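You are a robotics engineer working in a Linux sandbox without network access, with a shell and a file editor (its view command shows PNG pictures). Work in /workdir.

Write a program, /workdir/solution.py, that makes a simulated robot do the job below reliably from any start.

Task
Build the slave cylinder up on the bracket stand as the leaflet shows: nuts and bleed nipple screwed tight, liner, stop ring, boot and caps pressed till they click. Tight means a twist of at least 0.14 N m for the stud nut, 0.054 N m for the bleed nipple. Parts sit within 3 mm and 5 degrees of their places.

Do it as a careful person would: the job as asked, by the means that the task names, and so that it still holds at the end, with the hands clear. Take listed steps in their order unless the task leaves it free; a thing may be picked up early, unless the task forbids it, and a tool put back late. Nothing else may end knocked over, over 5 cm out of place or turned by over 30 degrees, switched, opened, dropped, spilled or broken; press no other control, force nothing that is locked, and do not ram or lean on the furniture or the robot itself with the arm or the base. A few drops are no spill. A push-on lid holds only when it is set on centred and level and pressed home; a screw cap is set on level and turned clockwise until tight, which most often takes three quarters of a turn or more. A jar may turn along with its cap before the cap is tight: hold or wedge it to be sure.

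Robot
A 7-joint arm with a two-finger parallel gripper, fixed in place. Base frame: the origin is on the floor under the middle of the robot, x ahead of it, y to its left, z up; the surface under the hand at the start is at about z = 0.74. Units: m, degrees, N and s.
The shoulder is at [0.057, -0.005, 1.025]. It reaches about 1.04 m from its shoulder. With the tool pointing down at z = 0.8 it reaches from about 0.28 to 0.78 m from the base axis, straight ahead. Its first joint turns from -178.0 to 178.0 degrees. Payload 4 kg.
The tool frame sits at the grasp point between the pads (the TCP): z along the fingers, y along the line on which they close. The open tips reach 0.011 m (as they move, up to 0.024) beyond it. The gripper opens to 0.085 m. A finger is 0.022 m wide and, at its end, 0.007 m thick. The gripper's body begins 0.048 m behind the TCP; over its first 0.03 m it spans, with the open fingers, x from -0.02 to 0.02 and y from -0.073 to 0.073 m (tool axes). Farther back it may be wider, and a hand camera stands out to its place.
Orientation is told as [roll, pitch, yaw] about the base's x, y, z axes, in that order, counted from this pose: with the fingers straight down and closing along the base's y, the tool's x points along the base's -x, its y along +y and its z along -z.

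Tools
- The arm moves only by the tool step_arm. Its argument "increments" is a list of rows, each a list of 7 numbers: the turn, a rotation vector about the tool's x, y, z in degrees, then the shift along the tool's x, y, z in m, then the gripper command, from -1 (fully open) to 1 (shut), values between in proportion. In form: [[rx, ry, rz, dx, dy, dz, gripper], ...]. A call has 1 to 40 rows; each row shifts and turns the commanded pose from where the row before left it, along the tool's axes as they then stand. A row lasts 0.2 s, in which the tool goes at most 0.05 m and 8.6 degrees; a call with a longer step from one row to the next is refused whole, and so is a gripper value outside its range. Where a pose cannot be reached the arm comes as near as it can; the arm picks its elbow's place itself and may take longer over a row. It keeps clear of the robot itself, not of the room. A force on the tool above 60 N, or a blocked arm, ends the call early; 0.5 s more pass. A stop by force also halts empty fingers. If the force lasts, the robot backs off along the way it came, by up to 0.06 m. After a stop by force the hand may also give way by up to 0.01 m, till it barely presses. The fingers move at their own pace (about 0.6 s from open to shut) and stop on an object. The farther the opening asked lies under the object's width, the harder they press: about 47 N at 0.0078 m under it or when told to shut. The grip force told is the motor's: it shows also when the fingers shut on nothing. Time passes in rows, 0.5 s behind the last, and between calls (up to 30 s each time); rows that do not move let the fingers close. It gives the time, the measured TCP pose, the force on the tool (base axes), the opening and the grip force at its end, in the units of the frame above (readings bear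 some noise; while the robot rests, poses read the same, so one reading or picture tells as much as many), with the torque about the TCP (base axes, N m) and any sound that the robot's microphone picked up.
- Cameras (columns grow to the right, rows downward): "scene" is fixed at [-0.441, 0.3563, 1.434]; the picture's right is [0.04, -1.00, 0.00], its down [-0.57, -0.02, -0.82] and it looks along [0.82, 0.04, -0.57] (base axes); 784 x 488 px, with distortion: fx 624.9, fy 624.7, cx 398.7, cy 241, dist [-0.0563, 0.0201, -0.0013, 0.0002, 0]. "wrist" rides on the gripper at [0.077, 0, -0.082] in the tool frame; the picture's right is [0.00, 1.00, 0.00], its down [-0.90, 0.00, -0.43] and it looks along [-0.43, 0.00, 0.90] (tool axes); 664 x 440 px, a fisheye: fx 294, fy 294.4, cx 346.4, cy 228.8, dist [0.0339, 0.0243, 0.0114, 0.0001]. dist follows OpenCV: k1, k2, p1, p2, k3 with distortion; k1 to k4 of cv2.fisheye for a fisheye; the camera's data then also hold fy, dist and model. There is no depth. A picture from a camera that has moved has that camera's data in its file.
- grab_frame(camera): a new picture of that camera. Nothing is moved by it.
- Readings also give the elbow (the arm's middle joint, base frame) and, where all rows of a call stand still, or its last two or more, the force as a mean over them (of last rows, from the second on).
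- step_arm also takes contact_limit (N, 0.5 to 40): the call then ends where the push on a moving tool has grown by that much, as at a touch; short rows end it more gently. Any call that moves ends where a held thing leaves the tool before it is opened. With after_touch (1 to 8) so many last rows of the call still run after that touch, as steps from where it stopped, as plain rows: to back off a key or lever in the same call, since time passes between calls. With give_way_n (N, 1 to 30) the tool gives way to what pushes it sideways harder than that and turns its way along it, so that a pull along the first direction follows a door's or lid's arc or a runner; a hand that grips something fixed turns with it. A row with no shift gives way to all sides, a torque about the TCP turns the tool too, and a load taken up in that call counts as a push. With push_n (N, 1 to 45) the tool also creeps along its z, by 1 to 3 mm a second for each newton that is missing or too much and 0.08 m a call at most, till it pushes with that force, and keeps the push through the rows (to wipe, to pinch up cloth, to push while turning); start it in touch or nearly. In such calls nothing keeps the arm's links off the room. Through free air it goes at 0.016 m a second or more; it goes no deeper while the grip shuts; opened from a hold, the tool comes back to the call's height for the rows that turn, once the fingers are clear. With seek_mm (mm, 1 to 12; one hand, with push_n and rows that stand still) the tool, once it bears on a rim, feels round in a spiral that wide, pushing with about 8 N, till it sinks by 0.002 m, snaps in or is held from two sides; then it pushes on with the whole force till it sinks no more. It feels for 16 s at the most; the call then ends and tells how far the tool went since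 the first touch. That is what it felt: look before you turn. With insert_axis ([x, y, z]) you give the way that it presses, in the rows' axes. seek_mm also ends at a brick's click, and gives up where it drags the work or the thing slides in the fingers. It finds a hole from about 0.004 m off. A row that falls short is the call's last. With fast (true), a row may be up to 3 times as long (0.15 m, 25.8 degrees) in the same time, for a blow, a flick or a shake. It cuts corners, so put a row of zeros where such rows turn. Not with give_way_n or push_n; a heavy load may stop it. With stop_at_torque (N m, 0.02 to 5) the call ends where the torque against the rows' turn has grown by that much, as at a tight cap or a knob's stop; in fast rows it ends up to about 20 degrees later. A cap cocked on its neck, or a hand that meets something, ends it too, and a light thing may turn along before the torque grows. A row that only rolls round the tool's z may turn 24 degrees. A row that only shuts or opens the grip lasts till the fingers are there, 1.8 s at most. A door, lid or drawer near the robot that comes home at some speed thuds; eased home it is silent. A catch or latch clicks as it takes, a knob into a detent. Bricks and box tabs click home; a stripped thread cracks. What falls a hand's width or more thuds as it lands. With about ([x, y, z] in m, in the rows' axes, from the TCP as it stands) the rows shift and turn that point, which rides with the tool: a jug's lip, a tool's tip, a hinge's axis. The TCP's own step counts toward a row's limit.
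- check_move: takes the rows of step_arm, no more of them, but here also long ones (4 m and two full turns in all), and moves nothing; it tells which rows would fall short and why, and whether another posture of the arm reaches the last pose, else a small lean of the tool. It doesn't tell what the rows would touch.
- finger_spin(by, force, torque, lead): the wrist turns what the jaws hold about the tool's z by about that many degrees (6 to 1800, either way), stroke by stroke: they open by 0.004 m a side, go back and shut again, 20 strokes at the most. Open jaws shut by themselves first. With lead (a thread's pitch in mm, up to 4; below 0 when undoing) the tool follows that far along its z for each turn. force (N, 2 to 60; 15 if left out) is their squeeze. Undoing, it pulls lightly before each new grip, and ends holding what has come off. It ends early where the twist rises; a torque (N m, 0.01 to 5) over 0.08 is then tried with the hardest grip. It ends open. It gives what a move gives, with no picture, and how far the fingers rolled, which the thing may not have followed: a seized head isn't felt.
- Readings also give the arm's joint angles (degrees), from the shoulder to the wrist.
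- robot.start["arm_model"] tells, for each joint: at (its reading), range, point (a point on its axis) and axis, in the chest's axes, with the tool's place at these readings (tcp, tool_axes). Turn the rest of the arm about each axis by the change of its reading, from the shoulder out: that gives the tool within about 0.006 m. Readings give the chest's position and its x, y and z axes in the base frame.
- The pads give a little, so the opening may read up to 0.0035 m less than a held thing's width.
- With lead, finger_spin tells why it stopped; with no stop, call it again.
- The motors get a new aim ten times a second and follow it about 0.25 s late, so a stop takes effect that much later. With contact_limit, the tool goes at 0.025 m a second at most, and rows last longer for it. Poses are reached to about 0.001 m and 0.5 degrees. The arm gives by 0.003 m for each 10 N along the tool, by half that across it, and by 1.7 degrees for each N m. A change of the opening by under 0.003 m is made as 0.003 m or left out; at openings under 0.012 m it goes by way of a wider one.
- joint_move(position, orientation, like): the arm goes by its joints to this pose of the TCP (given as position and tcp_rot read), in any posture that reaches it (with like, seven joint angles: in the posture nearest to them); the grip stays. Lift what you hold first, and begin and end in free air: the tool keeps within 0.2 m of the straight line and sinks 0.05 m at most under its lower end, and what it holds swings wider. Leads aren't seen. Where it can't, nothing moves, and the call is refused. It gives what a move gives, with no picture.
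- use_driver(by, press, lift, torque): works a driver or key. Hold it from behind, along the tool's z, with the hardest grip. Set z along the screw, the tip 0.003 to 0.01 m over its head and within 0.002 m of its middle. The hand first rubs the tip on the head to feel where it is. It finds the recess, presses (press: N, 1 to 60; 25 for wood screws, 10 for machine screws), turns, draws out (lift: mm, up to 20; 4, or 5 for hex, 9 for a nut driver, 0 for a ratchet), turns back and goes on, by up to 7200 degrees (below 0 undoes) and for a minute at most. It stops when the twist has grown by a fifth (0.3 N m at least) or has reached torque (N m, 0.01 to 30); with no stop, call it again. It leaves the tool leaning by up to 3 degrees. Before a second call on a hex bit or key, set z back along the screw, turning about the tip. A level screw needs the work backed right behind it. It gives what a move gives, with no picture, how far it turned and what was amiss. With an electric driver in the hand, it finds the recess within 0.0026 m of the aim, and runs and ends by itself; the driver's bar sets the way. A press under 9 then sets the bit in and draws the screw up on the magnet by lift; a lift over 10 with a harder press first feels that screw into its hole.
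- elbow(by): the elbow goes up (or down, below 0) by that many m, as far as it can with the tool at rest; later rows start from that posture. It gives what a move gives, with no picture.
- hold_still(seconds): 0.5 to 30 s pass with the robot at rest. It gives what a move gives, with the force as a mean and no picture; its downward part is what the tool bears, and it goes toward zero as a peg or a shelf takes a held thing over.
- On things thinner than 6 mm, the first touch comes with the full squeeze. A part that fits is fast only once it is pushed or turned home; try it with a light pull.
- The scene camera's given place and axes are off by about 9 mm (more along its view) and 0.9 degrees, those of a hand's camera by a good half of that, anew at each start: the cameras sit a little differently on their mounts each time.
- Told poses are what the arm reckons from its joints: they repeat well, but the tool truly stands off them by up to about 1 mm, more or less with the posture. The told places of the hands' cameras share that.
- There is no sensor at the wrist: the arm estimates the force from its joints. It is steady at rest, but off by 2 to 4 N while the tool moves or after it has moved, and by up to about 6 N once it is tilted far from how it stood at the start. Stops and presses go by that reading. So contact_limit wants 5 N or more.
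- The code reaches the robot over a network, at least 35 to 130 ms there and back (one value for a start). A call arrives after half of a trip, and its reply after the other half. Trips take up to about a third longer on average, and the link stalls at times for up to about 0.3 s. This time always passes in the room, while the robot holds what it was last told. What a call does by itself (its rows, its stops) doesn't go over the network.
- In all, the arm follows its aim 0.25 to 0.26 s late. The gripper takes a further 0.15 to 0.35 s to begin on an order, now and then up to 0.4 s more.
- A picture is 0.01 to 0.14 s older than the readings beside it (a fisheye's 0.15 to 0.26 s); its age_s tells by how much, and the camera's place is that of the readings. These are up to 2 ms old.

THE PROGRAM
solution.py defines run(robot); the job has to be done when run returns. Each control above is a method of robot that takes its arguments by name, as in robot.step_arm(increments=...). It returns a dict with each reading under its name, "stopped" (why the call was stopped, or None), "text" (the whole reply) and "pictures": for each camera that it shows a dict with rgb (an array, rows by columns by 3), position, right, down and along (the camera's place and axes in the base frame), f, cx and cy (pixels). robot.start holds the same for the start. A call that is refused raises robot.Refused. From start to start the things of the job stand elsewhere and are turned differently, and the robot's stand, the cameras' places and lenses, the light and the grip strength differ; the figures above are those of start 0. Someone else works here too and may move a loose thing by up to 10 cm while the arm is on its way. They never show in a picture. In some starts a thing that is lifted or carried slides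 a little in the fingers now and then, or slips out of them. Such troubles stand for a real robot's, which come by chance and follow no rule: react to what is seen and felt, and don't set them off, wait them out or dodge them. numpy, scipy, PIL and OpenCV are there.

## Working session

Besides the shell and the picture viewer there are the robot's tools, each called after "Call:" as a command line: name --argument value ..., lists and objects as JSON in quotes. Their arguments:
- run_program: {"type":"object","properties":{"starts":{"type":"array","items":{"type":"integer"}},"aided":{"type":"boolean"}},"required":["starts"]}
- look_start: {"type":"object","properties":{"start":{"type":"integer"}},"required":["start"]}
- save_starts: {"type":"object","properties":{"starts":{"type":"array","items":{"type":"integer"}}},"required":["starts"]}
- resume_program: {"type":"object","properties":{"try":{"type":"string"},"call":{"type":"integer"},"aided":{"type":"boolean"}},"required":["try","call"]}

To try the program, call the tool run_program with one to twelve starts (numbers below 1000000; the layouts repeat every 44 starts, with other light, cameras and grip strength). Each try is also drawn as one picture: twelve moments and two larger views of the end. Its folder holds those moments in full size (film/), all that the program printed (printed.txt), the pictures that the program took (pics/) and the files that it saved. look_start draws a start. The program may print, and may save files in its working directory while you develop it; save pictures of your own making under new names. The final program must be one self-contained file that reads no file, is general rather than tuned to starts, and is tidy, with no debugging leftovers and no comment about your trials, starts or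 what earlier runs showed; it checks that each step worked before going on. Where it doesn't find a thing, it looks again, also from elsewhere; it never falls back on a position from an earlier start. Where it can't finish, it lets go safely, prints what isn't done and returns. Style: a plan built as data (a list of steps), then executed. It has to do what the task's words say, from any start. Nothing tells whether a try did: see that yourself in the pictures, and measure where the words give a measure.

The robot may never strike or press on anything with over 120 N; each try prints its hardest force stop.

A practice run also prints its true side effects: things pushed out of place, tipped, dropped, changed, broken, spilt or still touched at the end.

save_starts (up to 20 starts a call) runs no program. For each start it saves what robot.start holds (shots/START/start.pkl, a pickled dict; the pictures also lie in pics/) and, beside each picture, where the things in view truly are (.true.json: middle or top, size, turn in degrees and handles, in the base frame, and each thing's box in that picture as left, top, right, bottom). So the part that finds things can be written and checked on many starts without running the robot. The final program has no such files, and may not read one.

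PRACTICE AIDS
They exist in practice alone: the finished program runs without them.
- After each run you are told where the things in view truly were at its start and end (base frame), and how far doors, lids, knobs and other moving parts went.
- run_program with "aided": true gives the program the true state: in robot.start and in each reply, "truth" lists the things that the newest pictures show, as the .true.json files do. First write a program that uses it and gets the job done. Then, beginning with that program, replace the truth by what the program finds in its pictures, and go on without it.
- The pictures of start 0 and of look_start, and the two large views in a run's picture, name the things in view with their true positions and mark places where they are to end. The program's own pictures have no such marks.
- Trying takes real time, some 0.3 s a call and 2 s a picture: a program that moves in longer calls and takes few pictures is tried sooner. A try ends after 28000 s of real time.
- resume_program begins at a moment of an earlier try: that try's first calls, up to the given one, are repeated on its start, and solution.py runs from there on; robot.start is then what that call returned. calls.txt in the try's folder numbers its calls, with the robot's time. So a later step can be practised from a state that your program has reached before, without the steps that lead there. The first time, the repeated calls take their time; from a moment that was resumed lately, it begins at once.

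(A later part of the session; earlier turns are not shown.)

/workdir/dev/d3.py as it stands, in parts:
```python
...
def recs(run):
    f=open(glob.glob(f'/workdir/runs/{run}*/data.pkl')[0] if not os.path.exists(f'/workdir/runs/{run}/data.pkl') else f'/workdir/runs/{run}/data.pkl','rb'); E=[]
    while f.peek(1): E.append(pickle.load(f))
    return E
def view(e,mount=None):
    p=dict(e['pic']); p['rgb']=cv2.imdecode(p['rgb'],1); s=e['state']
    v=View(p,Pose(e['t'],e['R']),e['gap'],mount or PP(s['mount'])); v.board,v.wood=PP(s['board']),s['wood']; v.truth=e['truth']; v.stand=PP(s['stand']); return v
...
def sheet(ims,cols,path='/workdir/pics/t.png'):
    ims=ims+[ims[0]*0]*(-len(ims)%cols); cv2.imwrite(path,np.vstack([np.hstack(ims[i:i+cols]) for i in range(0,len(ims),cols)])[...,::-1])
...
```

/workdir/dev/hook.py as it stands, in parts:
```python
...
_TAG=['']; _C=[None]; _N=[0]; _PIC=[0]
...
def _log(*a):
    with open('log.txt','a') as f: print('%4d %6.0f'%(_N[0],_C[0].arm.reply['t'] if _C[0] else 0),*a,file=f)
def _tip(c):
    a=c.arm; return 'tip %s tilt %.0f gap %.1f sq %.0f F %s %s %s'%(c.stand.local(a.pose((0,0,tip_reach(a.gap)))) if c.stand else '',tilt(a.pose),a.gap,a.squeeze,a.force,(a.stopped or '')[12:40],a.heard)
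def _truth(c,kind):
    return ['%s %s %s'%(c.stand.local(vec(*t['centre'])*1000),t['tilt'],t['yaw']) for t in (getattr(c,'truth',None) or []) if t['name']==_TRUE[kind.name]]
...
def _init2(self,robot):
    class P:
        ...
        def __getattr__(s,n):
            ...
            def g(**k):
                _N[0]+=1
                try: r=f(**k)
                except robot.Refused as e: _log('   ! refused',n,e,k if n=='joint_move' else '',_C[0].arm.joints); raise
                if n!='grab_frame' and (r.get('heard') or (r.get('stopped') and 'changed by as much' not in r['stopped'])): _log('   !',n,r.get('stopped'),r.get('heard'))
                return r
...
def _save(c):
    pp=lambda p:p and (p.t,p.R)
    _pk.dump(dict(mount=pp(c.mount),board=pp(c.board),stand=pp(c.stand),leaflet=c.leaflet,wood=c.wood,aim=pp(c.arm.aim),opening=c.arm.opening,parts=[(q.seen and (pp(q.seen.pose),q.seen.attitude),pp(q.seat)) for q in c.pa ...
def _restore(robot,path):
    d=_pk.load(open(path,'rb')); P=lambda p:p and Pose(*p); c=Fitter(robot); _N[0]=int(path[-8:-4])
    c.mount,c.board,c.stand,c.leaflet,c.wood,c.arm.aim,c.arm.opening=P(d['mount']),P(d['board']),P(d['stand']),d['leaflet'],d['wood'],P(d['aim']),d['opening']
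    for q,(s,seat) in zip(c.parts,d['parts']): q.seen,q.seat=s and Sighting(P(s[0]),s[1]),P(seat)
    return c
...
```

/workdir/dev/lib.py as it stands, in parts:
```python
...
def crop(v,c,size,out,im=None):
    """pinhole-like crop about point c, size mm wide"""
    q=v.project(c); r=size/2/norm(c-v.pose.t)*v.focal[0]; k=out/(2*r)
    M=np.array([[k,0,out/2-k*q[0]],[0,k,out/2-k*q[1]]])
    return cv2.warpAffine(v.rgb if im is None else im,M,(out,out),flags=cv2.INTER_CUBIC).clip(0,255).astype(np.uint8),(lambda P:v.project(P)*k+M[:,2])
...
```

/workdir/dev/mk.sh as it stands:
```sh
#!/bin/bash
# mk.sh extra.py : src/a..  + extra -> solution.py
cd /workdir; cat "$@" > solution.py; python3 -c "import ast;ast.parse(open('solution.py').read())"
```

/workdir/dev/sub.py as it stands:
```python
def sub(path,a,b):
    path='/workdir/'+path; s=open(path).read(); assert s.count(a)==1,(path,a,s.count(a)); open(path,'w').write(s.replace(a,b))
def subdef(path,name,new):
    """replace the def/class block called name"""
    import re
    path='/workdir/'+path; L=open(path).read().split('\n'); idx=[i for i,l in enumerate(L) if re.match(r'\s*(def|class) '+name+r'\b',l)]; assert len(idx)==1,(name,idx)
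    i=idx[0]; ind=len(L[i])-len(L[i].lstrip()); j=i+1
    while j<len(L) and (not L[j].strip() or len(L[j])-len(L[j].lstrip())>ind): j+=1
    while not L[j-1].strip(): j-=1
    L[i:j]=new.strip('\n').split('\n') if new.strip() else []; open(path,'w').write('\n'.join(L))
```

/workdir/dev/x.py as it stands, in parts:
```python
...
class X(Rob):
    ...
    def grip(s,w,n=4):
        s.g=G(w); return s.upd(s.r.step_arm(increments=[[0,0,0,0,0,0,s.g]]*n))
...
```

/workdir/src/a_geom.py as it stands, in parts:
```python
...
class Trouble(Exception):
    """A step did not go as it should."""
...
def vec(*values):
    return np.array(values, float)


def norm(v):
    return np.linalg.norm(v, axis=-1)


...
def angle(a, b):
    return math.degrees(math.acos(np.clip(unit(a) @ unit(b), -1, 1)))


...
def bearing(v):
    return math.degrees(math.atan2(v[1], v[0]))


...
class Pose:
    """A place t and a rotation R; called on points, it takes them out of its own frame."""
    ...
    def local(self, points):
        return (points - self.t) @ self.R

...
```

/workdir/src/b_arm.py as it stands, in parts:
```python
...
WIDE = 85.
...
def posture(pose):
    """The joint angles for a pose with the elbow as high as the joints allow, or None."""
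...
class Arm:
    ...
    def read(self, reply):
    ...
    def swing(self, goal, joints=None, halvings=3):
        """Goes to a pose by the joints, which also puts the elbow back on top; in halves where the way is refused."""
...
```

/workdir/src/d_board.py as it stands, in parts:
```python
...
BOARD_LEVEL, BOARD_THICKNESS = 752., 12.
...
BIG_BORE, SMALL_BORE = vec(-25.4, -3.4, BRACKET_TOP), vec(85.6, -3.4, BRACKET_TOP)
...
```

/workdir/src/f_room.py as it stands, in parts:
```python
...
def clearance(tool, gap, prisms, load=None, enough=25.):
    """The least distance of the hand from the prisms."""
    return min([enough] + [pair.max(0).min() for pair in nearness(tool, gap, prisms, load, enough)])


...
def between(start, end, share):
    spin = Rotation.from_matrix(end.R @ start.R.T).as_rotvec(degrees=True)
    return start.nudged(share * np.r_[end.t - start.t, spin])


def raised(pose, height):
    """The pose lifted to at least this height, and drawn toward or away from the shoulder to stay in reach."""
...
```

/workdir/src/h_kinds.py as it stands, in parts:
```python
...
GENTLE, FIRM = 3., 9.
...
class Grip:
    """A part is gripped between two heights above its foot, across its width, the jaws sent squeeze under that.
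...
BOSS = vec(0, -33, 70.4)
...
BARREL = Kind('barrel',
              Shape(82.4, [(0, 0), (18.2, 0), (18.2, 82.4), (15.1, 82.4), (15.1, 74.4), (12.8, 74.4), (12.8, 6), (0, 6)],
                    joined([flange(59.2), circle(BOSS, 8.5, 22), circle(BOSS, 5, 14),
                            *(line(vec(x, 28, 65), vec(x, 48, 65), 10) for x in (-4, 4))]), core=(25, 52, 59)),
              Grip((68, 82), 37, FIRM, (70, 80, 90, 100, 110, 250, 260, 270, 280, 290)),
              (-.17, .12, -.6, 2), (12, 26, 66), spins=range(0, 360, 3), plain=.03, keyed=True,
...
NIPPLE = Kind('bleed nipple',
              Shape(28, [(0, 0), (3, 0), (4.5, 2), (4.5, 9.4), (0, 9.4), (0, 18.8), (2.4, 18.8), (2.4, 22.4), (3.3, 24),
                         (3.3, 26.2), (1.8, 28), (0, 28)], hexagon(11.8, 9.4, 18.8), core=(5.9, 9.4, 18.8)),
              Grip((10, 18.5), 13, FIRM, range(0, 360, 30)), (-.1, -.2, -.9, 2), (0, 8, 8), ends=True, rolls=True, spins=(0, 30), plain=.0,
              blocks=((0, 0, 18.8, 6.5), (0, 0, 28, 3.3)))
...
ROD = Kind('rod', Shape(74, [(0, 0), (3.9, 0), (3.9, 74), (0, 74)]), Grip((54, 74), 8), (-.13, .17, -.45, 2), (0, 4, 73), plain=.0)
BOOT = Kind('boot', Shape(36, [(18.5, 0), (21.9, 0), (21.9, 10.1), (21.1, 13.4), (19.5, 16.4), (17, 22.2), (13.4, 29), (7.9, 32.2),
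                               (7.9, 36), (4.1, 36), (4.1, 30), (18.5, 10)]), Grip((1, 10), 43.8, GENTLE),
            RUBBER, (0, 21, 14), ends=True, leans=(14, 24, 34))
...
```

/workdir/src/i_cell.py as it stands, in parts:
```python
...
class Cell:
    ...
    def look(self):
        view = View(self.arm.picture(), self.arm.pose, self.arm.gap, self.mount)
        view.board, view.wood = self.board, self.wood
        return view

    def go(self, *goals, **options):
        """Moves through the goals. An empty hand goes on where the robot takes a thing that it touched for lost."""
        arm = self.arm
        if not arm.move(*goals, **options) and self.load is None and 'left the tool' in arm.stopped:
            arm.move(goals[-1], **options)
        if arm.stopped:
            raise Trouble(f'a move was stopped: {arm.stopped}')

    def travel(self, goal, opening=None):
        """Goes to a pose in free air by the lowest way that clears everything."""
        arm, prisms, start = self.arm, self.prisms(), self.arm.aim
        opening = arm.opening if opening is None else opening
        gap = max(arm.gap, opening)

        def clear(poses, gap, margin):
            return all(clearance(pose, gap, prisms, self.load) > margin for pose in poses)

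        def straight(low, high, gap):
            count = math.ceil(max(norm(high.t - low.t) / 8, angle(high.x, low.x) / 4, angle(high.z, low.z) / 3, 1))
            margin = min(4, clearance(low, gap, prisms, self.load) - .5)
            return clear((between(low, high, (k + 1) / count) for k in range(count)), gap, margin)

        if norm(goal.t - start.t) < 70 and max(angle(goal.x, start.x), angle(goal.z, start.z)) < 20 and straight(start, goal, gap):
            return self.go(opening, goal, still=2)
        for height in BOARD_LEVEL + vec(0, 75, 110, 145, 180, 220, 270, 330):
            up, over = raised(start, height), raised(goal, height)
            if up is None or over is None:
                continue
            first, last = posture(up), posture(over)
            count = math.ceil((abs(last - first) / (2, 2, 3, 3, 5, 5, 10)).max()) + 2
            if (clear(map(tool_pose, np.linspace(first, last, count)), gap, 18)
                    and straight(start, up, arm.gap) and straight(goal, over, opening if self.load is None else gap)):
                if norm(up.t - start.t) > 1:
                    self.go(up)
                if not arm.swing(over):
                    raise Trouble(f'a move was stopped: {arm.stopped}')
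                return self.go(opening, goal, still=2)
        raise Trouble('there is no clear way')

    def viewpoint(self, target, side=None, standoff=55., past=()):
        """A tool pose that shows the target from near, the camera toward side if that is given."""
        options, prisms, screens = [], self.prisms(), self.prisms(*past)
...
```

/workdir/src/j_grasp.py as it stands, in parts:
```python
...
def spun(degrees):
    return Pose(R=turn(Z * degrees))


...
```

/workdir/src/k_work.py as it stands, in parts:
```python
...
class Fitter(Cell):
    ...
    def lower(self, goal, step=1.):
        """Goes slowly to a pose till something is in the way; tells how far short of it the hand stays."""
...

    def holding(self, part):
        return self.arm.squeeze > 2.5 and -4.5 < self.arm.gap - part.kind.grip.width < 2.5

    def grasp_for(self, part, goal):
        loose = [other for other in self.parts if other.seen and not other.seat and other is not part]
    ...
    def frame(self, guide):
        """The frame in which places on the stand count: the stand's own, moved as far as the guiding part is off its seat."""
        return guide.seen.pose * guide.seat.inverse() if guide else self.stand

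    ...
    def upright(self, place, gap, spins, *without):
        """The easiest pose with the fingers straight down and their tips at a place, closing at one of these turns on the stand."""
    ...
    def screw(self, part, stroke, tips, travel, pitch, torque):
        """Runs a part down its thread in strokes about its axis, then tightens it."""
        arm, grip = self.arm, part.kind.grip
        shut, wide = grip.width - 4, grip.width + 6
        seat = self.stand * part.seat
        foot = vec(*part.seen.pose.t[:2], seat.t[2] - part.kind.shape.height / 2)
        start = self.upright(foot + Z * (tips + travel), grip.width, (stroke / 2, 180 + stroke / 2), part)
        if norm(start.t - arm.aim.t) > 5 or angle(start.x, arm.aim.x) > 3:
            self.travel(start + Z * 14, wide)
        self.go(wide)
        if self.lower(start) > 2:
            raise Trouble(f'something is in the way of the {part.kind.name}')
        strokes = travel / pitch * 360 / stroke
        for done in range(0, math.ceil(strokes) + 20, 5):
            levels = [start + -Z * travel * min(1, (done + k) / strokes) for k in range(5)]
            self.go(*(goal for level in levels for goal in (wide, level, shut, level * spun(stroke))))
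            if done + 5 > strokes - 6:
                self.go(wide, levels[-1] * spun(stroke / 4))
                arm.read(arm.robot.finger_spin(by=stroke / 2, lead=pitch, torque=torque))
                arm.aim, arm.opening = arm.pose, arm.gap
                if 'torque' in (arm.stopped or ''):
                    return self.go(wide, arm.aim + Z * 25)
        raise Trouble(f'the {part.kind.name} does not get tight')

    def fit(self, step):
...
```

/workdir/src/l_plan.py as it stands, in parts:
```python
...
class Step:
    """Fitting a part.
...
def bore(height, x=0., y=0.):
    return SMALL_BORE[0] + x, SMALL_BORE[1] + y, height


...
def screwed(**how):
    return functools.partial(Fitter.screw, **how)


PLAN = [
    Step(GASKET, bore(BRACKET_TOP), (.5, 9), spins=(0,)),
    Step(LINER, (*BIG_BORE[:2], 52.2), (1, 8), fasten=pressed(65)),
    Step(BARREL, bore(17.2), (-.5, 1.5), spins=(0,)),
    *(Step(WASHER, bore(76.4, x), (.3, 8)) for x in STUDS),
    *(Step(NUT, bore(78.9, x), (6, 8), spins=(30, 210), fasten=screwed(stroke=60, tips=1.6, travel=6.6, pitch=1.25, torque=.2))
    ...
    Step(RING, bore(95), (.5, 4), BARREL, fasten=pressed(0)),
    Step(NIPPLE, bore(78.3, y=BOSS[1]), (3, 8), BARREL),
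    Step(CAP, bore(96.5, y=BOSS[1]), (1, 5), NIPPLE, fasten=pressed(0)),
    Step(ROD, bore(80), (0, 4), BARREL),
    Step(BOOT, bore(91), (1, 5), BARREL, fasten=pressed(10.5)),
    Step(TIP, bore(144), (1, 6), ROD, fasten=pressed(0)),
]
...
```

```bash
cd /workdir; grep refused runs/035_start6/log.txt | cut -c1-600; cat runs/035_start6/calls.txt | tail -25 | cut -c1-100; cd dev; python3 - <<'E'
from d3 import *
E=recs('035_start6'); ims=[]
for k in (2,3,4,5):
    v=view(E[k]); c=v.tool.t if k==3 else v.stand(SMALL_BORE+vec(0,-33,30)) if k>3 else v.tool.t-Z*25
    ims.append(crop(v,c,80,450)[0])
sheet(ims,4)
E
```

```text
 356    920    ! refused joint_move it found no way there; nothing moved {'position': [0.4297441980048109, 0.2844518309688206, 0.932], 'orientation': [6.361109362927034e-14, 49.99999999999997, -75.15091128408511], 'like': [7.317025839009402, 33.914092213216975, 8.130637999068493e-16, 106.742953906261, -57.42785431520653, 64.31322515846325, 135.7803458262845]} [  1.9  17.7 -13.3 127.9 139.9   7.   40.4]
 357    920    ! refused joint_move it found no way there; nothing moved {'position': [0.4878881573585864, -0.03285094152656387, 0.8649076471244775], 'orientation': [-3.5886367074661623, -21.139068327867122, -47.12644587446262], 'like': [4.608512919504701, 25.80704610660849, -6.65, 117.3214769531305, 41.23607284239674, 35.65661257923163, 88.09017291314225]} [  1.9  17.7 -13.3 127.9 139.9   7.   40.4]
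349 911.8 s step_arm
350 912.0 s grab_frame
351 912.9 s step_arm
352 916.4 s step_arm
353 917.8 s step_arm
354 918.8 s step_arm
355 920.2 s step_arm
356 924.1 s joint_move
357 927.3 s joint_move
358 933.0 s joint_move
359 934.5 s step_arm
360 934.6 s grab_frame
361 936.0 s step_arm
362 939.1 s step_arm
363 940.4 s step_arm
364 941.5 s step_arm
365 942.5 s step_arm
366 943.5 s step_arm
367 959.1 s joint_move
368 961.4 s step_arm
369 961.5 s grab_frame
370 962.4 s step_arm
371 967.2 s joint_move
372 968.6 s step_arm
373 968.6 s grab_frame
```

View /workdir/pics/t.png

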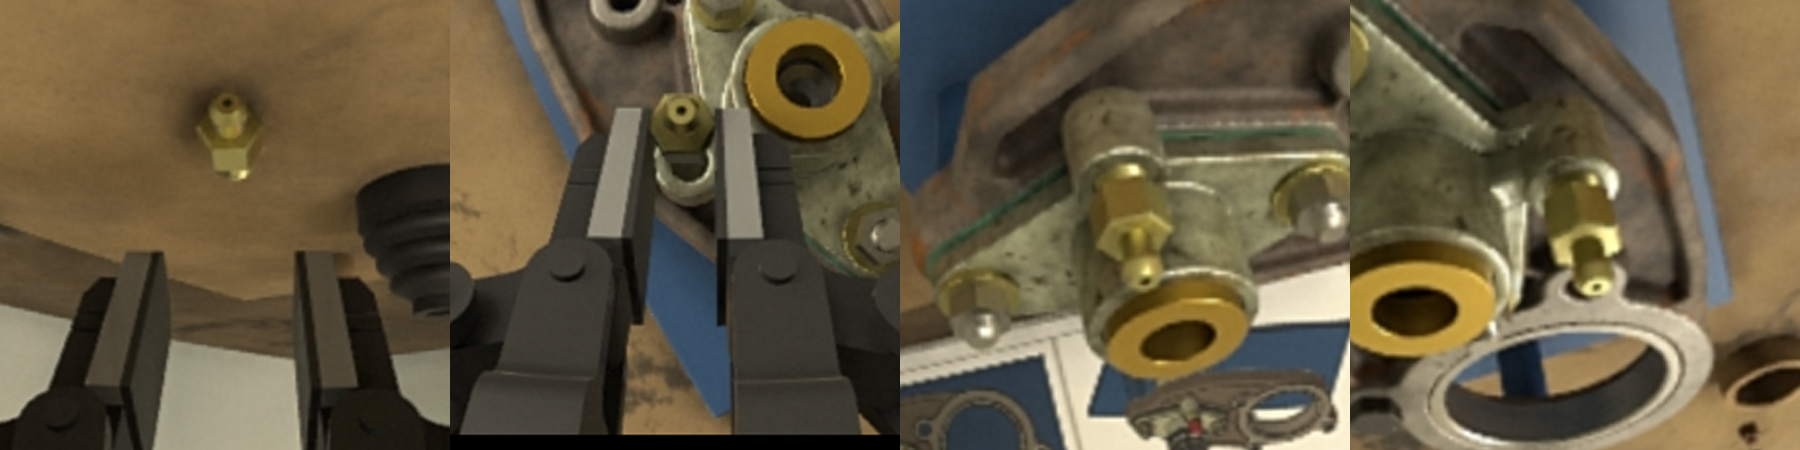

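```bash
cd /workdir; python3 - <<'E'
import sys; sys.path.insert(0,'dev')
from sub import *
sub('dev/hook.py',"except robot.Refused as e: _log('   ! refused',n,e,k if n=='joint_move' else '',_C[0].arm.joints); raise","except robot.Refused as e: _log('   ! refused',n,e); _N[0]-=1; raise")
E
cat >> dev/hook.py <<'E'
def _after(f,part,side=None):
    _TAG[0]='after '+part.kind.name
    f.travel(f.viewpoint(part.seen.pose.t+Z*5,side,45,past=[part]),WIDE); f.look()
    _log('AFTER',part.kind.name,_truth(f,part.kind)); _save(f)
def _part(f,kind): return [p for p in f.parts if p.kind is kind][0]
E
cp runs/035_start6/state0375.pkl runs/035_start6/state0373.pkl
cat > dev/e21.py <<'E'
def run(robot):
    f=_restore(robot,'/workdir/runs/035_start6/state0373.pkl'); part=_part(f,NIPPLE); arm=f.arm
    part.seen.pose+=-Z*4
    foot=part.seen.pose.t-Z*14
    start=f.upright(foot+Z*22.3,6.6,(120,300),part)
    f.travel(start+Z*14,14); f.lower(start); z=0
    for k in range(45):
        f.go(14,start+-Z*min(4.2,z))
        r=arm.robot.finger_spin(by=60,lead=1,torque=.075); arm.read(r); arm.aim,arm.opening=arm.pose,arm.gap
        if k%4==0 or arm.stopped: f.look(); _log(k,_tip(f),'%.0f'%bearing(start.local(start.t+arm.pose.x)),r['ft_torque'],_truth(f,NIPPLE))
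        if k==0 or arm.stopped: _log({a:b for a,b in r.items() if a in('text',)}['text'][-330:].replace('\n',' '))
        z+=1/6
        if arm.stopped: break
    _save(f)
E
dev/mk.sh src/*.py dev/hook.py dev/e21.py
```

```text
(no output)
```

Call:
resume_program --try "035_start6" --call 373 --aided true

```text
start 6: the program ran to its end; ended at 1144 s after 46 calls; force stops 0; side effects: none; picture: runs/036_start6/film.png
truly, at the start (base frame, m): flange gasket middle [0.199, 0.628, 0.761], turned -45.0 degrees; cylinder barrel middle [0.205, 0.464, 0.793], turned -45.0 degrees; thick washer middle [0.12, 0.566, 0.761], turned -45.0 degrees; thick washer middle [0.156, 0.53, 0.761], turned -45.0 degrees; return spring middle [0.713, 0.126, 0.769], turned -163.0 degrees; cup seal middle [0.662, 0.096, 0.757], turned -129.0 degrees; cylinder piston middle [0.45, 0.093, 0.765], turned 40.0 degrees; clutch rod middle [0.672, 0.17, 0.789], turned -45.0 degrees; steel liner middle [0.298, 0.559, 0.76], turned 50.0 degrees; stud nut middle [0.081, 0.527, 0.763], turned -45.0 degrees; stud nut middle [0.117, 0.491, 0.763], turned -45.0 degrees; brass stop ring middle [0.651, 0.216, 0.756], turned -11.0 degrees; bleed nipple middle [0.56, 0.112, 0.758], turned -78.0 degrees; red dust cap middle [0.482, 0.225, 0.758], turned -55.0 degrees; rubber boot middle [0.598, 0.177, 0.77], turned -93.0 degrees; blue rod tip middle [0.637, 0.036, 0.76], turned -72.0 degrees
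truly, at the end (base frame, m): flange gasket middle [0.45, 0.324, 0.821], turned -45.0 degrees; cylinder barrel middle [0.452, 0.328, 0.81], turned -45.0 degrees; thick washer middle [0.478, 0.297, 0.83], turned 121.0 degrees; thick washer middle [0.422, 0.353, 0.83], turned 106.0 degrees; clutch rod middle [0.672, 0.17, 0.789], turned -45.0 degrees; steel liner middle [0.369, 0.405, 0.812], turned -159.0 degrees; stud nut middle [0.478, 0.297, 0.834], turned -122.0 degrees; stud nut middle [0.421, 0.353, 0.834], turned -119.0 degrees; brass stop ring middle [0.448, 0.327, 0.851], turned 31.0 degrees; bleed nipple middle [0.425, 0.303, 0.845], turned -165.0 degrees; red dust cap middle [0.482, 0.225, 0.758], turned -55.0 degrees; rubber boot middle [0.598, 0.177, 0.77], turned -93.0 degrees; blue rod tip middle [0.637, 0.036, 0.76], turned -72.0 degrees; bracket stand middle [0.408, 0.366, 0.797], turned -45.0 degrees; slave cylinder job board middle [0.364, 0.322, 0.758], turned -45.0 degrees; slave cylinder leaflet middle [0.625, 0.495, 0.873], turned -50.0 degrees
```

```bash
cd /workdir; dev/L 036_start6 20 360
```

```text
== 036_start6
 377 979 lower short 0.0 tip [ 86.1 -36.6 104.4] tilt 0 gap 14.3 sq 0 F [ 0.3 -0.4 -2.4] pic -1
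 380 987 0 tip [ 84.7 -37.3 104.4] tilt 0 gap 12.7 sq 0 F [ 0.2 -1.3 -2.1] 60 [0.2, -0.02, -0.03] ['[ 85.1 -37.6 95.4] 0 133.0']
 380 987 .3, -2.1] mean force: [0.27, -1.33, -2.12] ft_torque: [0.2, -0.02, -0.03] finger_gap: 0.0127 grasp_force: 0.0 joint angles: [69.5, 38.7, 48.2, 96.4, -32.7, 59.9, -175.0] elbow: [0.16, 0.247, 1.35] chest position: [0.0001, -0.0, 1.025] chest axes: [[1.0, 0.0, 0.0], [0.0, 1.0, 0.0], [0.0, 0.0, 1.0]] fingers rolled: 60.0 strokes: 1
 389 1022 4 tip [ 84.6 -37.3 103.6] tilt 0 gap 12.7 sq 0 F [ 1.4 -0.4 -1. ] 60 [0.02, 0.2, -0.19] ['[ 85.1 -37.6 95.4] 0 -106.0']
 398 1058 8 tip [ 84.6 -37. 103. ] tilt 0 gap 12.7 sq 0 F [ 1.5 -0.7 -1.3] 60 [0.16, 0.16, -0.16] ['[ 85.1 -37.6 94.4] 0 14.0']
 407 1093 12 tip [ 84.7 -37.5 102.1] tilt 0 gap 12.7 sq 0 F [ 1.3 0.4 -0.3] 60 [0.06, -0.02, -0.17] ['[ 85.1 -37.6 93.4] 0 134.0']
 416 1128 16 tip [ 84.4 -37.7 101.5] tilt 0 gap 12.7 sq 0 F [ 0.1 -0.8 0.2] 60 [0.21, -0.07, 0.05] ['[ 85.1 -37.6 93.4] 0 -106.0']
 418 1131 ! finger_spin the twist at the wrist rose to the torque asked for None
 419 1144 17 tip [ 84.9 -37.1 100.7] tilt 0 gap 12.7 sq 0 F [-0.6 -1.1 0.8] the wrist rose to the torqu 8 [0.15, -0.11, 0.11] ['[ 85.1 -37.6 93.4] 0 -165.0']
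 419 1144 1, 0.11] finger_gap: 0.0127 grasp_force: 0.0 joint angles: [63.9, 36.3, 38.1, 96.3, -26.0, 56.6, -128.6] elbow: [0.1771, 0.224, 1.3618] chest position: [0.0001, -0.0, 1.025] chest axes: [[1.0, 0.0, 0.0], [0.0, 1.0, 0.0], [0.0, 0.0, 1.0]] fingers rolled: 42.0 strokes: 2 stopped: the twist at the wrist rose to the torque asked for
```

```bash
cd /workdir; ls runs/036_start6/*.pkl; tail -2 runs/036_start6/calls.txt; cat > dev/e21.py <<'E'
def run(robot):
    f=_restore(robot,'/workdir/runs/036_start6/state0419.pkl'); part=_part(f,NIPPLE); arm=f.arm
    foot=vec(*part.seen.pose.t[:2],752+79)
    start=f.upright(foot+Z*22,6.6,(105,285),part)
    for k,tq in enumerate((.075,.075,.09,.11,.13,.16,.2,.25,.3,.4)):
        f.go(14,start)
        r=arm.robot.finger_spin(by=30,lead=1,torque=tq); arm.read(r); arm.aim,arm.opening=arm.pose,arm.gap
        f.look(); _log(tq,_truth(f,NIPPLE),r['text'].split('fingers rolled')[1].replace('\n',' '),arm.heard)
E
dev/mk.sh src/*.py dev/hook.py dev/e21.py
```

```text
runs/036_start6/data.pkl
runs/036_start6/state0419.pkl
418 1144.3 s finger_spin
419 1144.3 s grab_frame
```

Call:
resume_program --try "036_start6" --call 419 --aided true

```text
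start 6: the program ran to its end; ended at 1238 s after 30 calls; force stops 0; side effects: none; picture: runs/037_start6/film.png
truly, at the start (base frame, m): flange gasket middle [0.199, 0.628, 0.761], turned -45.0 degrees; cylinder barrel middle [0.205, 0.464, 0.793], turned -45.0 degrees; thick washer middle [0.12, 0.566, 0.761], turned -45.0 degrees; thick washer middle [0.156, 0.53, 0.761], turned -45.0 degrees; return spring middle [0.713, 0.126, 0.769], turned -163.0 degrees; cup seal middle [0.662, 0.096, 0.757], turned -129.0 degrees; cylinder piston middle [0.45, 0.093, 0.765], turned 40.0 degrees; clutch rod middle [0.672, 0.17, 0.789], turned -45.0 degrees; steel liner middle [0.298, 0.559, 0.76], turned 50.0 degrees; stud nut middle [0.081, 0.527, 0.763], turned -45.0 degrees; stud nut middle [0.117, 0.491, 0.763], turned -45.0 degrees; brass stop ring middle [0.651, 0.216, 0.756], turned -11.0 degrees; bleed nipple middle [0.56, 0.112, 0.758], turned -78.0 degrees; red dust cap middle [0.482, 0.225, 0.758], turned -55.0 degrees; rubber boot middle [0.598, 0.177, 0.77], turned -93.0 degrees; blue rod tip middle [0.637, 0.036, 0.76], turned -72.0 degrees
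truly, at the end (base frame, m): flange gasket middle [0.45, 0.324, 0.821], turned -45.0 degrees; cylinder barrel middle [0.452, 0.328, 0.81], turned -45.0 degrees; thick washer middle [0.478, 0.297, 0.83], turned 121.0 degrees; thick washer middle [0.422, 0.353, 0.83], turned 106.0 degrees; cylinder piston middle [0.449, 0.326, 0.832], turned 114.0 degrees; clutch rod middle [0.672, 0.17, 0.789], turned -45.0 degrees; steel liner middle [0.369, 0.405, 0.812], turned -159.0 degrees; stud nut middle [0.421, 0.353, 0.834], turned -119.0 degrees; brass stop ring middle [0.448, 0.327, 0.851], turned 31.0 degrees; bleed nipple middle [0.425, 0.303, 0.845], turned -167.0 degrees; red dust cap middle [0.482, 0.225, 0.758], turned -55.0 degrees; rubber boot middle [0.598, 0.177, 0.77], turned -93.0 degrees; blue rod tip middle [0.637, 0.036, 0.76], turned -72.0 degrees; bracket stand middle [0.408, 0.366, 0.797], turned -45.0 degrees; slave cylinder job board middle [0.364, 0.322, 0.758], turned -45.0 degrees; slave cylinder leaflet middle [0.625, 0.495, 0.873], turned -50.0 degrees
```

```bash
cd /workdir; dev/L 037_start6 30 200 | grep -v '!'
```

```text
== 037_start6
 422 1157 0.075 ['[ 85.1 -37.6 93.4] 0 -166.0'] : 2.0 strokes: 2 stopped: the twist at the wrist rose to the torque asked for 
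 425 1170 0.075 ['[ 85.1 -37.6 93.4] 0 -167.0'] : 2.0 strokes: 2 stopped: the twist at the wrist rose to the torque asked for 
 428 1184 0.09 ['[ 85.1 -37.6 93.4] 0 -167.0'] : 17.0 strokes: 2 stopped: the twist at the wrist rose to the torque asked for 
 431 1192 0.11 ['[ 85.1 -37.6 93.4] 0 -167.0'] : 30.0 strokes: 1 
 434 1200 0.13 ['[ 85.1 -37.6 93.4] 0 -167.0'] : 30.0 strokes: 1 
 437 1209 0.16 ['[ 85.1 -37.6 93.4] 0 -167.0'] : 30.0 strokes: 1 
 440 1216 0.2 ['[ 85.1 -37.6 93.4] 0 -167.0'] : 30.0 strokes: 1 
 443 1223 0.25 ['[ 85.1 -37.6 93.4] 0 -167.0'] : 30.0 strokes: 1 
 446 1230 0.3 ['[ 85.1 -37.6 93.4] 0 -167.0'] : 30.0 strokes: 1 
 449 1238 0.4 ['[ 85.1 -37.6 93.4] 0 -167.0'] : 30.0 strokes: 1 
```

```bash
cd /workdir; cat > dev/e21.py <<'E'
def run(robot):
    f=_restore(robot,'/workdir/runs/036_start6/state0419.pkl'); part=_part(f,NIPPLE); arm=f.arm
    foot=vec(*part.seen.pose.t[:2],752+79)
    start=f.upright(foot+Z*12,12,(105,285),part)
    f.go(19,start+Z*12); f.lower(start)
    for k,tq in enumerate((.1,.13,.16,.2,.25,.3,.4,.6)):
        f.go(19,start)
        r=arm.robot.finger_spin(by=30,lead=1,torque=tq); arm.read(r); arm.aim,arm.opening=arm.pose,arm.gap
        f.look(); _log(tq,_truth(f,NIPPLE),r['text'].split('fingers rolled')[1].replace('\n',' '),arm.heard,_tip(f))
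    for k in range(3):
        f.go(19,start*spun(-7),9,start*spun(37)); f.look(); _log('blind',_truth(f,NIPPLE),arm.reply['ft_torque'],_tip(f))
E
dev/mk.sh src/*.py dev/hook.py dev/e21.py
```

```text
(no output)
```

Call:
resume_program --try "036_start6" --call 419 --aided true

```text
start 6: the program ran to its end; ended at 1244 s after 32 calls; force stops 0; side effects: slave nipple is still touched; picture: runs/038_start6/film.png
truly, at the start (base frame, m): flange gasket middle [0.199, 0.628, 0.761], turned -45.0 degrees; cylinder barrel middle [0.205, 0.464, 0.793], turned -45.0 degrees; thick washer middle [0.12, 0.566, 0.761], turned -45.0 degrees; thick washer middle [0.156, 0.53, 0.761], turned -45.0 degrees; return spring middle [0.713, 0.126, 0.769], turned -163.0 degrees; cup seal middle [0.662, 0.096, 0.757], turned -129.0 degrees; cylinder piston middle [0.45, 0.093, 0.765], turned 40.0 degrees; clutch rod middle [0.672, 0.17, 0.789], turned -45.0 degrees; steel liner middle [0.298, 0.559, 0.76], turned 50.0 degrees; stud nut middle [0.081, 0.527, 0.763], turned -45.0 degrees; stud nut middle [0.117, 0.491, 0.763], turned -45.0 degrees; brass stop ring middle [0.651, 0.216, 0.756], turned -11.0 degrees; bleed nipple middle [0.56, 0.112, 0.758], turned -78.0 degrees; red dust cap middle [0.482, 0.225, 0.758], turned -55.0 degrees; rubber boot middle [0.598, 0.177, 0.77], turned -93.0 degrees; blue rod tip middle [0.637, 0.036, 0.76], turned -72.0 degrees
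truly, at the end (base frame, m): flange gasket middle [0.45, 0.324, 0.821], turned -45.0 degrees; cylinder barrel middle [0.452, 0.328, 0.81], turned -45.0 degrees; thick washer middle [0.422, 0.353, 0.83], turned 106.0 degrees; clutch rod middle [0.672, 0.17, 0.789], turned -45.0 degrees; steel liner middle [0.37, 0.405, 0.812], turned -159.0 degrees; stud nut middle [0.421, 0.353, 0.834], turned -119.0 degrees; brass stop ring middle [0.448, 0.327, 0.851], turned 31.0 degrees; bleed nipple middle [0.425, 0.303, 0.845], turned -167.0 degrees; red dust cap middle [0.482, 0.225, 0.758], turned -55.0 degrees; rubber boot middle [0.598, 0.177, 0.77], turned -93.0 degrees; blue rod tip middle [0.637, 0.036, 0.76], turned -72.0 degrees; bracket stand middle [0.408, 0.366, 0.797], turned -45.0 degrees; slave cylinder job board middle [0.364, 0.322, 0.758], turned -45.0 degrees; slave cylinder leaflet middle [0.625, 0.495, 0.873], turned -50.0 degrees; box spanner middle [0.092, 0.431, 0.812], turned -45.0 degrees
```

```bash
cd /workdir; dev/L 038_start6 30 220 | grep -v 'rose to the torque asked for None'
```

```text
== 038_start6
 421 1149 lower short 0.0 tip [ 85.6 -37. 91.4] tilt 0 gap 18.9 sq 0 F [ 0.6 -0.4 -1.6] pic -1
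 424 1161 0.1 ['[ 85.1 -37.6 93.4] 0 -167.0'] : 2.0 strokes: 2 stopped: the twist at the wrist rose to the torque asked for tip [ 84.9 -37.1 92.1] tilt 0 gap 20.1 sq 0 F [-0.1 -2. -0.3] the wrist rose to the torqu 
 427 1173 0.13 ['[ 85.1 -37.6 93.4] 0 -167.0'] : 0.0 strokes: 2 stopped: the twist at the wrist rose to the torque asked for tip [ 84.8 -37.1 91.6] tilt 0 gap 19.5 sq 0 F [ 1. -1.3 0.3] the wrist rose to the torqu 
 430 1186 0.16 ['[ 85.1 -37.6 93.4] 0 -167.0'] : 0.0 strokes: 2 stopped: the twist at the wrist rose to the torque asked for tip [ 84.7 -37.1 91.7] tilt 0 gap 19.5 sq 0 F [ 1.2 -0.8 -0.9] the wrist rose to the torqu 
 433 1198 0.2 ['[ 85.1 -37.6 93.4] 0 -167.0'] : 1.0 strokes: 2 stopped: the twist at the wrist rose to the torque asked for tip [ 84.9 -37.3 91.6] tilt 0 gap 19.5 sq 0 F [-0.5 -0.2 -0.4] the wrist rose to the torqu 
 436 1211 0.25 ['[ 85.1 -37.6 93.4] 0 -164.0'] : 7.0 strokes: 2 stopped: the twist at the wrist rose to the torque asked for tip [ 84.9 -37.3 91.6] tilt 0 gap 19.2 sq 0 F [ 0.3 -1.1 -0.6] the wrist rose to the torqu 
 439 1219 0.3 ['[ 85.1 -37.6 93.4] 0 -167.0'] : 30.0 strokes: 1 tip [ 84.7 -37.1 91.5] tilt 0 gap 20.1 sq 0 F [ 0.4 -1.3 -1.7] 
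 442 1227 0.4 ['[ 85.1 -37.6 93.4] 0 -167.0'] : 30.0 strokes: 1 tip [ 84.9 -36.6 91.8] tilt 0 gap 20.1 sq 0 F [-0.3 0.8 -0.5] 
 445 1235 0.6 ['[ 85.1 -37.6 93.4] 0 -167.0'] : 30.0 strokes: 1 tip [ 84.9 -37.2 91.6] tilt 0 gap 20.1 sq 0 F [-1.2 -1.7 -1.3] 
 447 1238 blind ['[ 85.1 -37.6 93.4] 0 -167.0'] [-0.13, 0.17, 0.01] tip [ 85. -37. 91.5] tilt 0 gap 13.3 sq 23 F [-1. -1.2 0. ] 
 449 1241 blind ['[ 85.1 -37.6 93.4] 0 -167.0'] [-0.03, 0.09, -0.3] tip [ 84.9 -36.8 91.6] tilt 0 gap 13.3 sq 24 F [-1.9 0.4 2.2] 
 451 1244 blind ['[ 85.1 -37.6 93.4] 0 -167.0'] [0.29, 0.21, 0.0] tip [ 85.1 -36.8 91.6] tilt 0 gap 13.3 sq 24 F [-3. -1.4 0.7] 
```

```bash
cd /workdir; python3 - <<'E'
import sys; sys.path.insert(0,'dev')
from sub import *
sub('src/k_work.py',"        start = self.upright(foot + Z * (tips + travel), grip.width, (stroke / 2, 180 + stroke / 2), part)\n",
"        first = bearing(part.seat.t - SMALL_BORE) + stroke / 2\n        start = self.upright(foot + Z * (tips + travel), grip.width, (first, first + 180), part)\n")
sub('src/l_plan.py',"Step(NIPPLE, bore(78.3, y=BOSS[1]), (3, 8), BARREL),","Step(NIPPLE, bore(78.6, y=BOSS[1]), (3, 8), BARREL, fasten=screwed(stroke=44, tips=11.5, travel=3.2, pitch=1, torque=.11)),")
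sub('src/l_plan.py',"bore(96.5, y=BOSS[1]), (1, 5)","bore(97.6, y=BOSS[1]), (1, 9)")
sub('src/l_plan.py',"bore(80), (0, 4)","bore(80.6), (0, 6)")
sub('src/l_plan.py',"bore(91), (1, 5)","bore(90), (1, 11)")
sub('src/l_plan.py',"bore(144), (1, 6)","bore(144.6), (1, 11)")
E
cat > dev/e21.py <<'E'
def run(robot):
    f=_restore(robot,'/workdir/runs/036_start6/state0419.pkl'); part=_part(f,NIPPLE); arm=f.arm
    part.seat=Pose(vec(*PLAN[11].place)+Z*14); part.seen.pose=Pose((f.frame(_part(f,BARREL))*part.seat).t,part.seen.pose.R)
    f.go(19,arm.aim+Z*20)
    try:
        for step in PLAN[12:]:
            f.fit(step); _after(f,_part(f,step.kind),-f.stand.y+f.stand.x*.5+.7*Z)
    except Trouble as e:
        print('gave up',e); f.look()
E
dev/mk.sh src/*.py dev/hook.py dev/e21.py
```

```text
(no output)
```

Call:
resume_program --try "036_start6" --call 419 --aided true

```text
start 6: the program ran to its end; ended at 1266 s after 62 calls; force stops 0; side effects: slave boot is still touched; picture: runs/039_start6/film.png
truly, at the start (base frame, m): flange gasket middle [0.199, 0.628, 0.761], turned -45.0 degrees; cylinder barrel middle [0.205, 0.464, 0.793], turned -45.0 degrees; thick washer middle [0.12, 0.566, 0.761], turned -45.0 degrees; thick washer middle [0.156, 0.53, 0.761], turned -45.0 degrees; return spring middle [0.713, 0.126, 0.769], turned -163.0 degrees; cup seal middle [0.662, 0.096, 0.757], turned -129.0 degrees; cylinder piston middle [0.45, 0.093, 0.765], turned 40.0 degrees; clutch rod middle [0.672, 0.17, 0.789], turned -45.0 degrees; steel liner middle [0.298, 0.559, 0.76], turned 50.0 degrees; stud nut middle [0.081, 0.527, 0.763], turned -45.0 degrees; stud nut middle [0.117, 0.491, 0.763], turned -45.0 degrees; brass stop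 ring middle [0.651, 0.216, 0.756], turned -11.0 degrees; bleed nipple middle [0.56, 0.112, 0.758], turned -78.0 degrees; red dust cap middle [0.482, 0.225, 0.758], turned -55.0 degrees; rubber boot middle [0.598, 0.177, 0.77], turned -93.0 degrees; blue rod tip middle [0.637, 0.036, 0.76], turned -72.0 degrees
truly, at the end (base frame, m): flange gasket middle [0.449, 0.315, 0.821], turned -47.0 degrees; cylinder barrel middle [0.451, 0.318, 0.81], turned -47.0 degrees; thick washer middle [0.422, 0.344, 0.83], turned 104.0 degrees; clutch rod middle [0.448, 0.318, 0.868], turned 20.0 degrees; steel liner middle [0.372, 0.398, 0.812], turned -161.0 degrees; stud nut middle [0.476, 0.286, 0.834], turned -124.0 degrees; stud nut middle [0.421, 0.345, 0.834], turned -121.0 degrees; brass stop ring middle [0.448, 0.317, 0.851], turned 29.0 degrees; bleed nipple middle [0.423, 0.295, 0.845], turned -167.0 degrees; red dust cap middle [0.423, 0.295, 0.856], turned 143.0 degrees; rubber boot middle [0.597, 0.177, 0.77], turned -92.0 degrees; blue rod tip middle [0.637, 0.036, 0.76], turned -72.0 degrees; bracket stand middle [0.409, 0.358, 0.797], turned -47.0 degrees; slave cylinder job board middle [0.364, 0.322, 0.758], turned -45.0 degrees; slave cylinder leaflet middle [0.625, 0.495, 0.873], turned -50.0 degrees
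gave up the boot is not gripped
```

```bash
cd /workdir; dev/L 039_start6 50 170 | grep -v -E ' (take|work_in) '
```

```text
== 039_start6
 423 1150 inspect red cap True standing [179.7 -52.4 6.9] tilt 0 q 0.99 lead 14 true ['[180.4 -53.2 6.4] 0 -55.0'] pic 0
 423 1150 grasp_for red cap cost 0.9 tilt 0->0 open 24 drop 1.7 pic 0
 429 1162 lower short 0.0 tip [180. -51.9 1.7] tilt 0 gap 24.5 sq 0 F [ 1.1 -0.5 -1.4] pic 1
 435 1177 gauge stand [ 1.1 0.9 -0.5] match 0.39 guide [-0.2 -0.6 0. ] INHAND [ 1.7 -0.1 0.3] tilt 0/0 pic 2
 438 1183 lower short 5.3 tip [ 85.4 -37.2 105.8] tilt 0 gap 12.4 sq 17 F [ 1.1 -0.6 -0.2] ow 4: the force on the tool pic 2
 440 1185 set_down red cap tip [ 85.6 -37.1 125.3] tilt 0 gap 18.9 sq 0 F [-0.2 -0.8 -0.2] pic 2
 443 1193 lower short 0.0 tip [ 85.7 -36.4 111.6] tilt 0 gap 0.0 sq 34 F [-0.6 -0.1 3.5] pic 2
 447 1196 ! step_arm None snap
 451 1211 AFTER red cap ['[ 84.5 -37.8 104.1] 0 145.0']
 454 1215 inspect rod True standing [353.5 39.9 37.6] tilt 0 q 0.45 lead 145 true ['[354. 40.2 37.1] 0 -45.0'] pic 4
 454 1215 grasp_for rod cost 0.3 tilt 0->0 open 20 drop 0.0 pic 4
 458 1224 lower short 0.0 tip [353.9 40.2 51.3] tilt 0 gap 20.5 sq 0 F [ 1.2 -1.4 0.3] pic 5
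 464 1232 gauge stand [-0.1 0.3 0.1] match 0.42 guide [-0.3 -0.4 -0. ] INHAND [-0.1 0.4 -0.5] tilt 0/0 pic 6
 466 1240 lower short 0.0 tip [ 85.5 -3.8 131.1] tilt 0 gap 8.1 sq 44 F [ 0.9 -1.1 0.7] pic 6
 468 1242 set_down rod tip [ 85.5 -3.8 163.5] tilt 0 gap 13.6 sq 0 F [ 2.6 -1.2 0.9] pic 6
 471 1248 AFTER rod ['[ 91.7 -10.1 115.4] 1 20.0']
 475 1254 inspect boot True standing [296.1 -4.4 17.9] tilt 0 q 0.90 lead 176 true ['[297.5 -5.2 17.4] 0 -93.0'] pic 8
 475 1254 grasp_for boot cost 0.8 tilt 0->0 open 56 drop 1.0 pic 8
 479 1264 lower short 0.0 tip [296.1 -4.2 4.4] tilt 0 gap 56.4 sq 0 F [ 1.2 -0.4 -0.3] pic 9
```

```bash
cd /workdir; grep TROUBLE runs/039_start6/log.txt; sed -n 466,472p runs/039_start6/calls.txt; cd dev; python3 d3.py 039_start6:2,3,6,7,9,10
```

```text
 480   1266 TROUBLE take boot the boot is not gripped | tip [296.2  -4.2   1.9] tilt 0 gap 40.3 sq 2 F [ 1.2 -0.5  0.2]   pic 9 ['[297.5  -5.2  17.4] 0 -93.0']
466 1239.9 s step_arm
467 1241.2 s step_arm
468 1242.4 s step_arm
469 1245.5 s joint_move
470 1248.5 s step_arm
471 1248.6 s grab_frame
472 1249.6 s step_arm
```

View /workdir/pics/t.png

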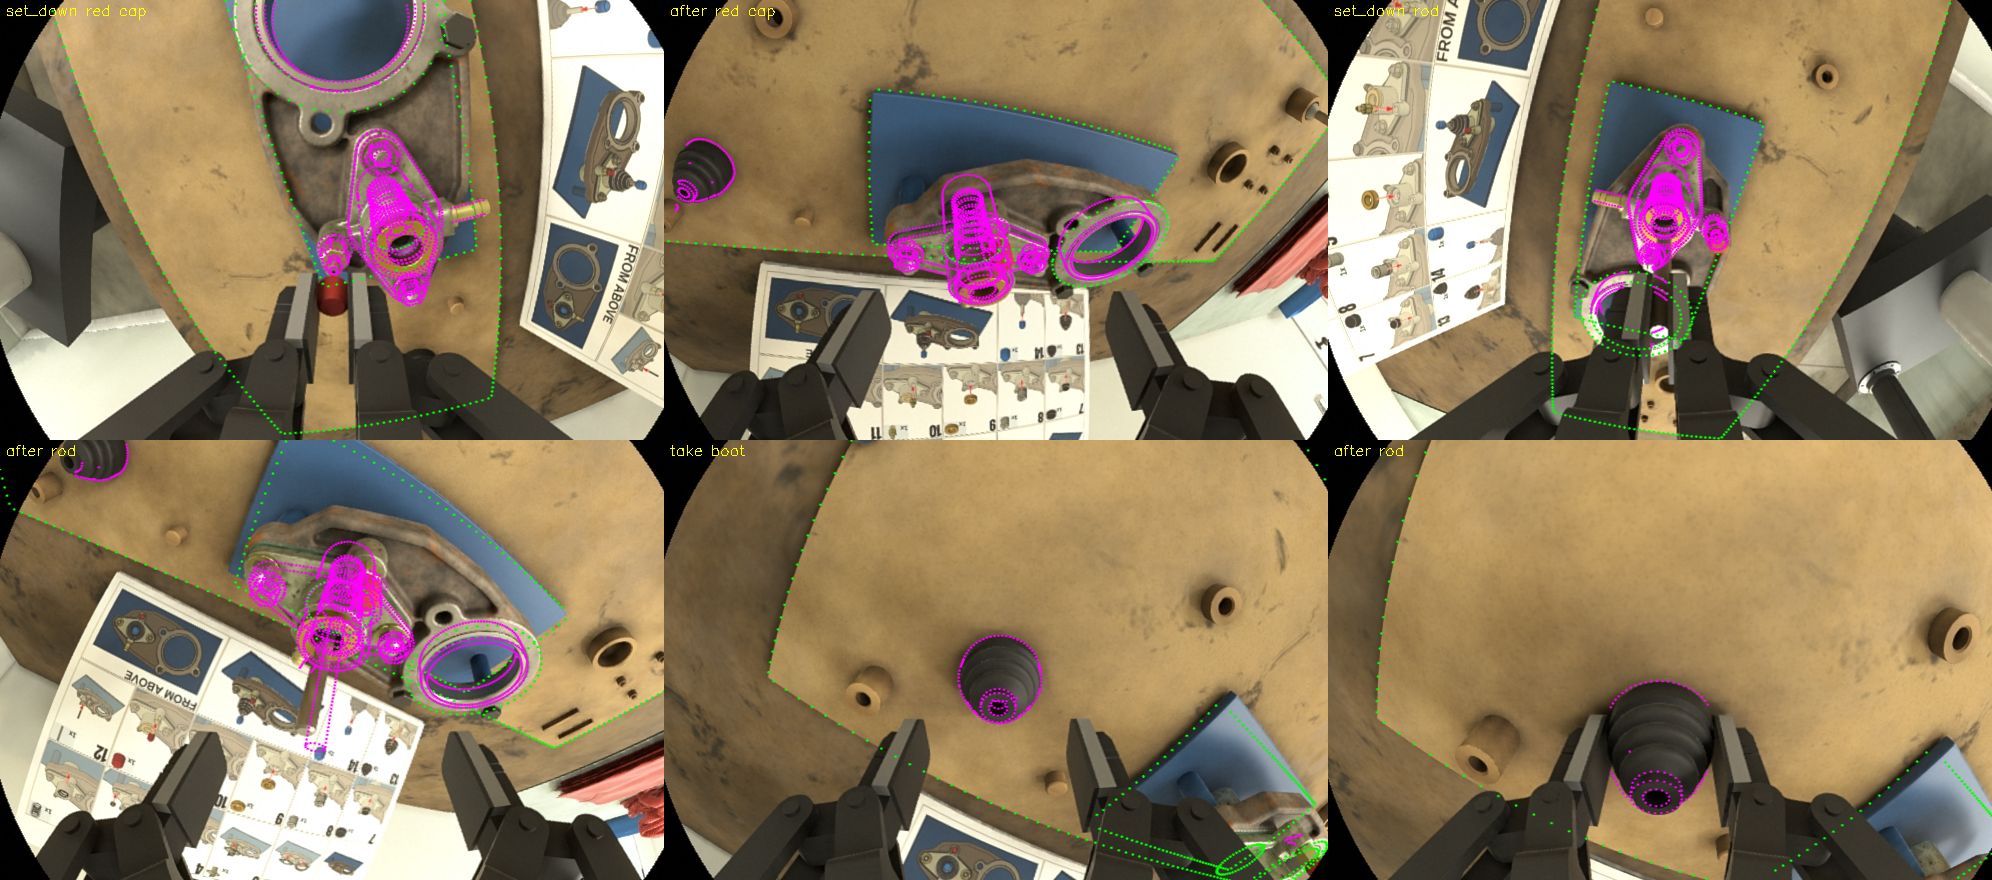

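```bash
cd /workdir; python3 - <<'E'
import sys; sys.path.insert(0,'dev')
from sub import *
subdef('src/i_cell.py','travel','''
    def travel(self, goal, opening=None):
        """Goes to a pose in free air by the lowest way that clears everything."""
        arm, prisms, start = self.arm, self.prisms(), self.arm.aim
        gaps = np.linspace(arm.gap, arm.gap if opening is None else opening, 5)
        arrival = (goal,) if opening is None else (opening, goal)

        def clear(poses, gaps, margin):
            return all(clearance(pose, gap, prisms, self.load) > margin for pose in poses for gap in set(gaps))

        def straight(low, high, gap):
            count = math.ceil(max(norm(high.t - low.t) / 8, angle(high.x, low.x) / 4, angle(high.z, low.z) / 3, 1))
            margin = min(4, clearance(low, gap, prisms, self.load) - .5)
            return clear((between(low, high, (k + 1) / count) for k in range(count)), [gap], margin)

        if (norm(goal.t - start.t) < 70 and max(angle(goal.x, start.x), angle(goal.z, start.z)) < 20
                and clear([start], gaps, 3) and straight(start, goal, gaps[-1])):
            return self.go(*arrival, still=2)
        for height in BOARD_LEVEL + vec(0, 75, 110, 145, 180, 220, 270, 330):
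            up, over = raised(start, height), raised(goal, height)
            if up is None or over is None:
                continue
            first, last = posture(up), posture(over)
            count = math.ceil((abs(last - first) / (2, 2, 3, 3, 5, 5, 10)).max()) + 2
            if (clear(map(tool_pose, np.linspace(first, last, count)), gaps[:1], 18) and clear([over], gaps, 6)
                    and straight(start, up, gaps[0]) and straight(goal, over, gaps[-1])):
                if norm(up.t - start.t) > 1:
                    self.go(up)
                if not arm.swing(over):
                    raise Trouble(f'a move was stopped: {arm.stopped}')
                return self.go(*arrival, still=2)
        raise Trouble('there is no clear way')
''')
subdef('src/k_work.py','holding','''
    def holding(self, part):
        return self.arm.squeeze > 1.2 and -6 < self.arm.gap - part.kind.grip.width < 2.5
''')
sub('src/h_kinds.py',"Grip((1, 10), 43.8, GENTLE)","Grip((1, 10), 43.8, 4.5)")
E
cat > dev/e21.py <<'E'
def run(robot):
    f=_restore(robot,'/workdir/runs/039_start6/state0468.pkl')
    try:
        _after(f,_part(f,ROD),-f.stand.y+f.stand.x*.5+.7*Z)
        for step in PLAN[14:]:
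            f.fit(step); _after(f,_part(f,step.kind),-f.stand.y+f.stand.x*.5+.7*Z)
    except Trouble as e:
        print('gave up',e); f.look()
E
dev/mk.sh src/*.py dev/hook.py dev/e21.py; sed -i 's/grep -v -E .^ \*\[0-9\]+ +\[0-9\]+ (fit) ./grep -v -E "^ *[0-9]+ +[0-9]+ (fit|take|work_in) "/' dev/L; cat dev/L
```

```text
#!/bin/bash
# L run [n] : tail of the log
for r in ${1//,/ }; do echo "== $r"; grep -v -E "^ *[0-9]+ +[0-9]+ (fit|take|work_in) " /workdir/runs/$r/log.txt | sed -E 's/ +/ /g; s/cpu [0-9]+ //' | cut -c1-${3:-170} | tail -${2:-12}; done
```

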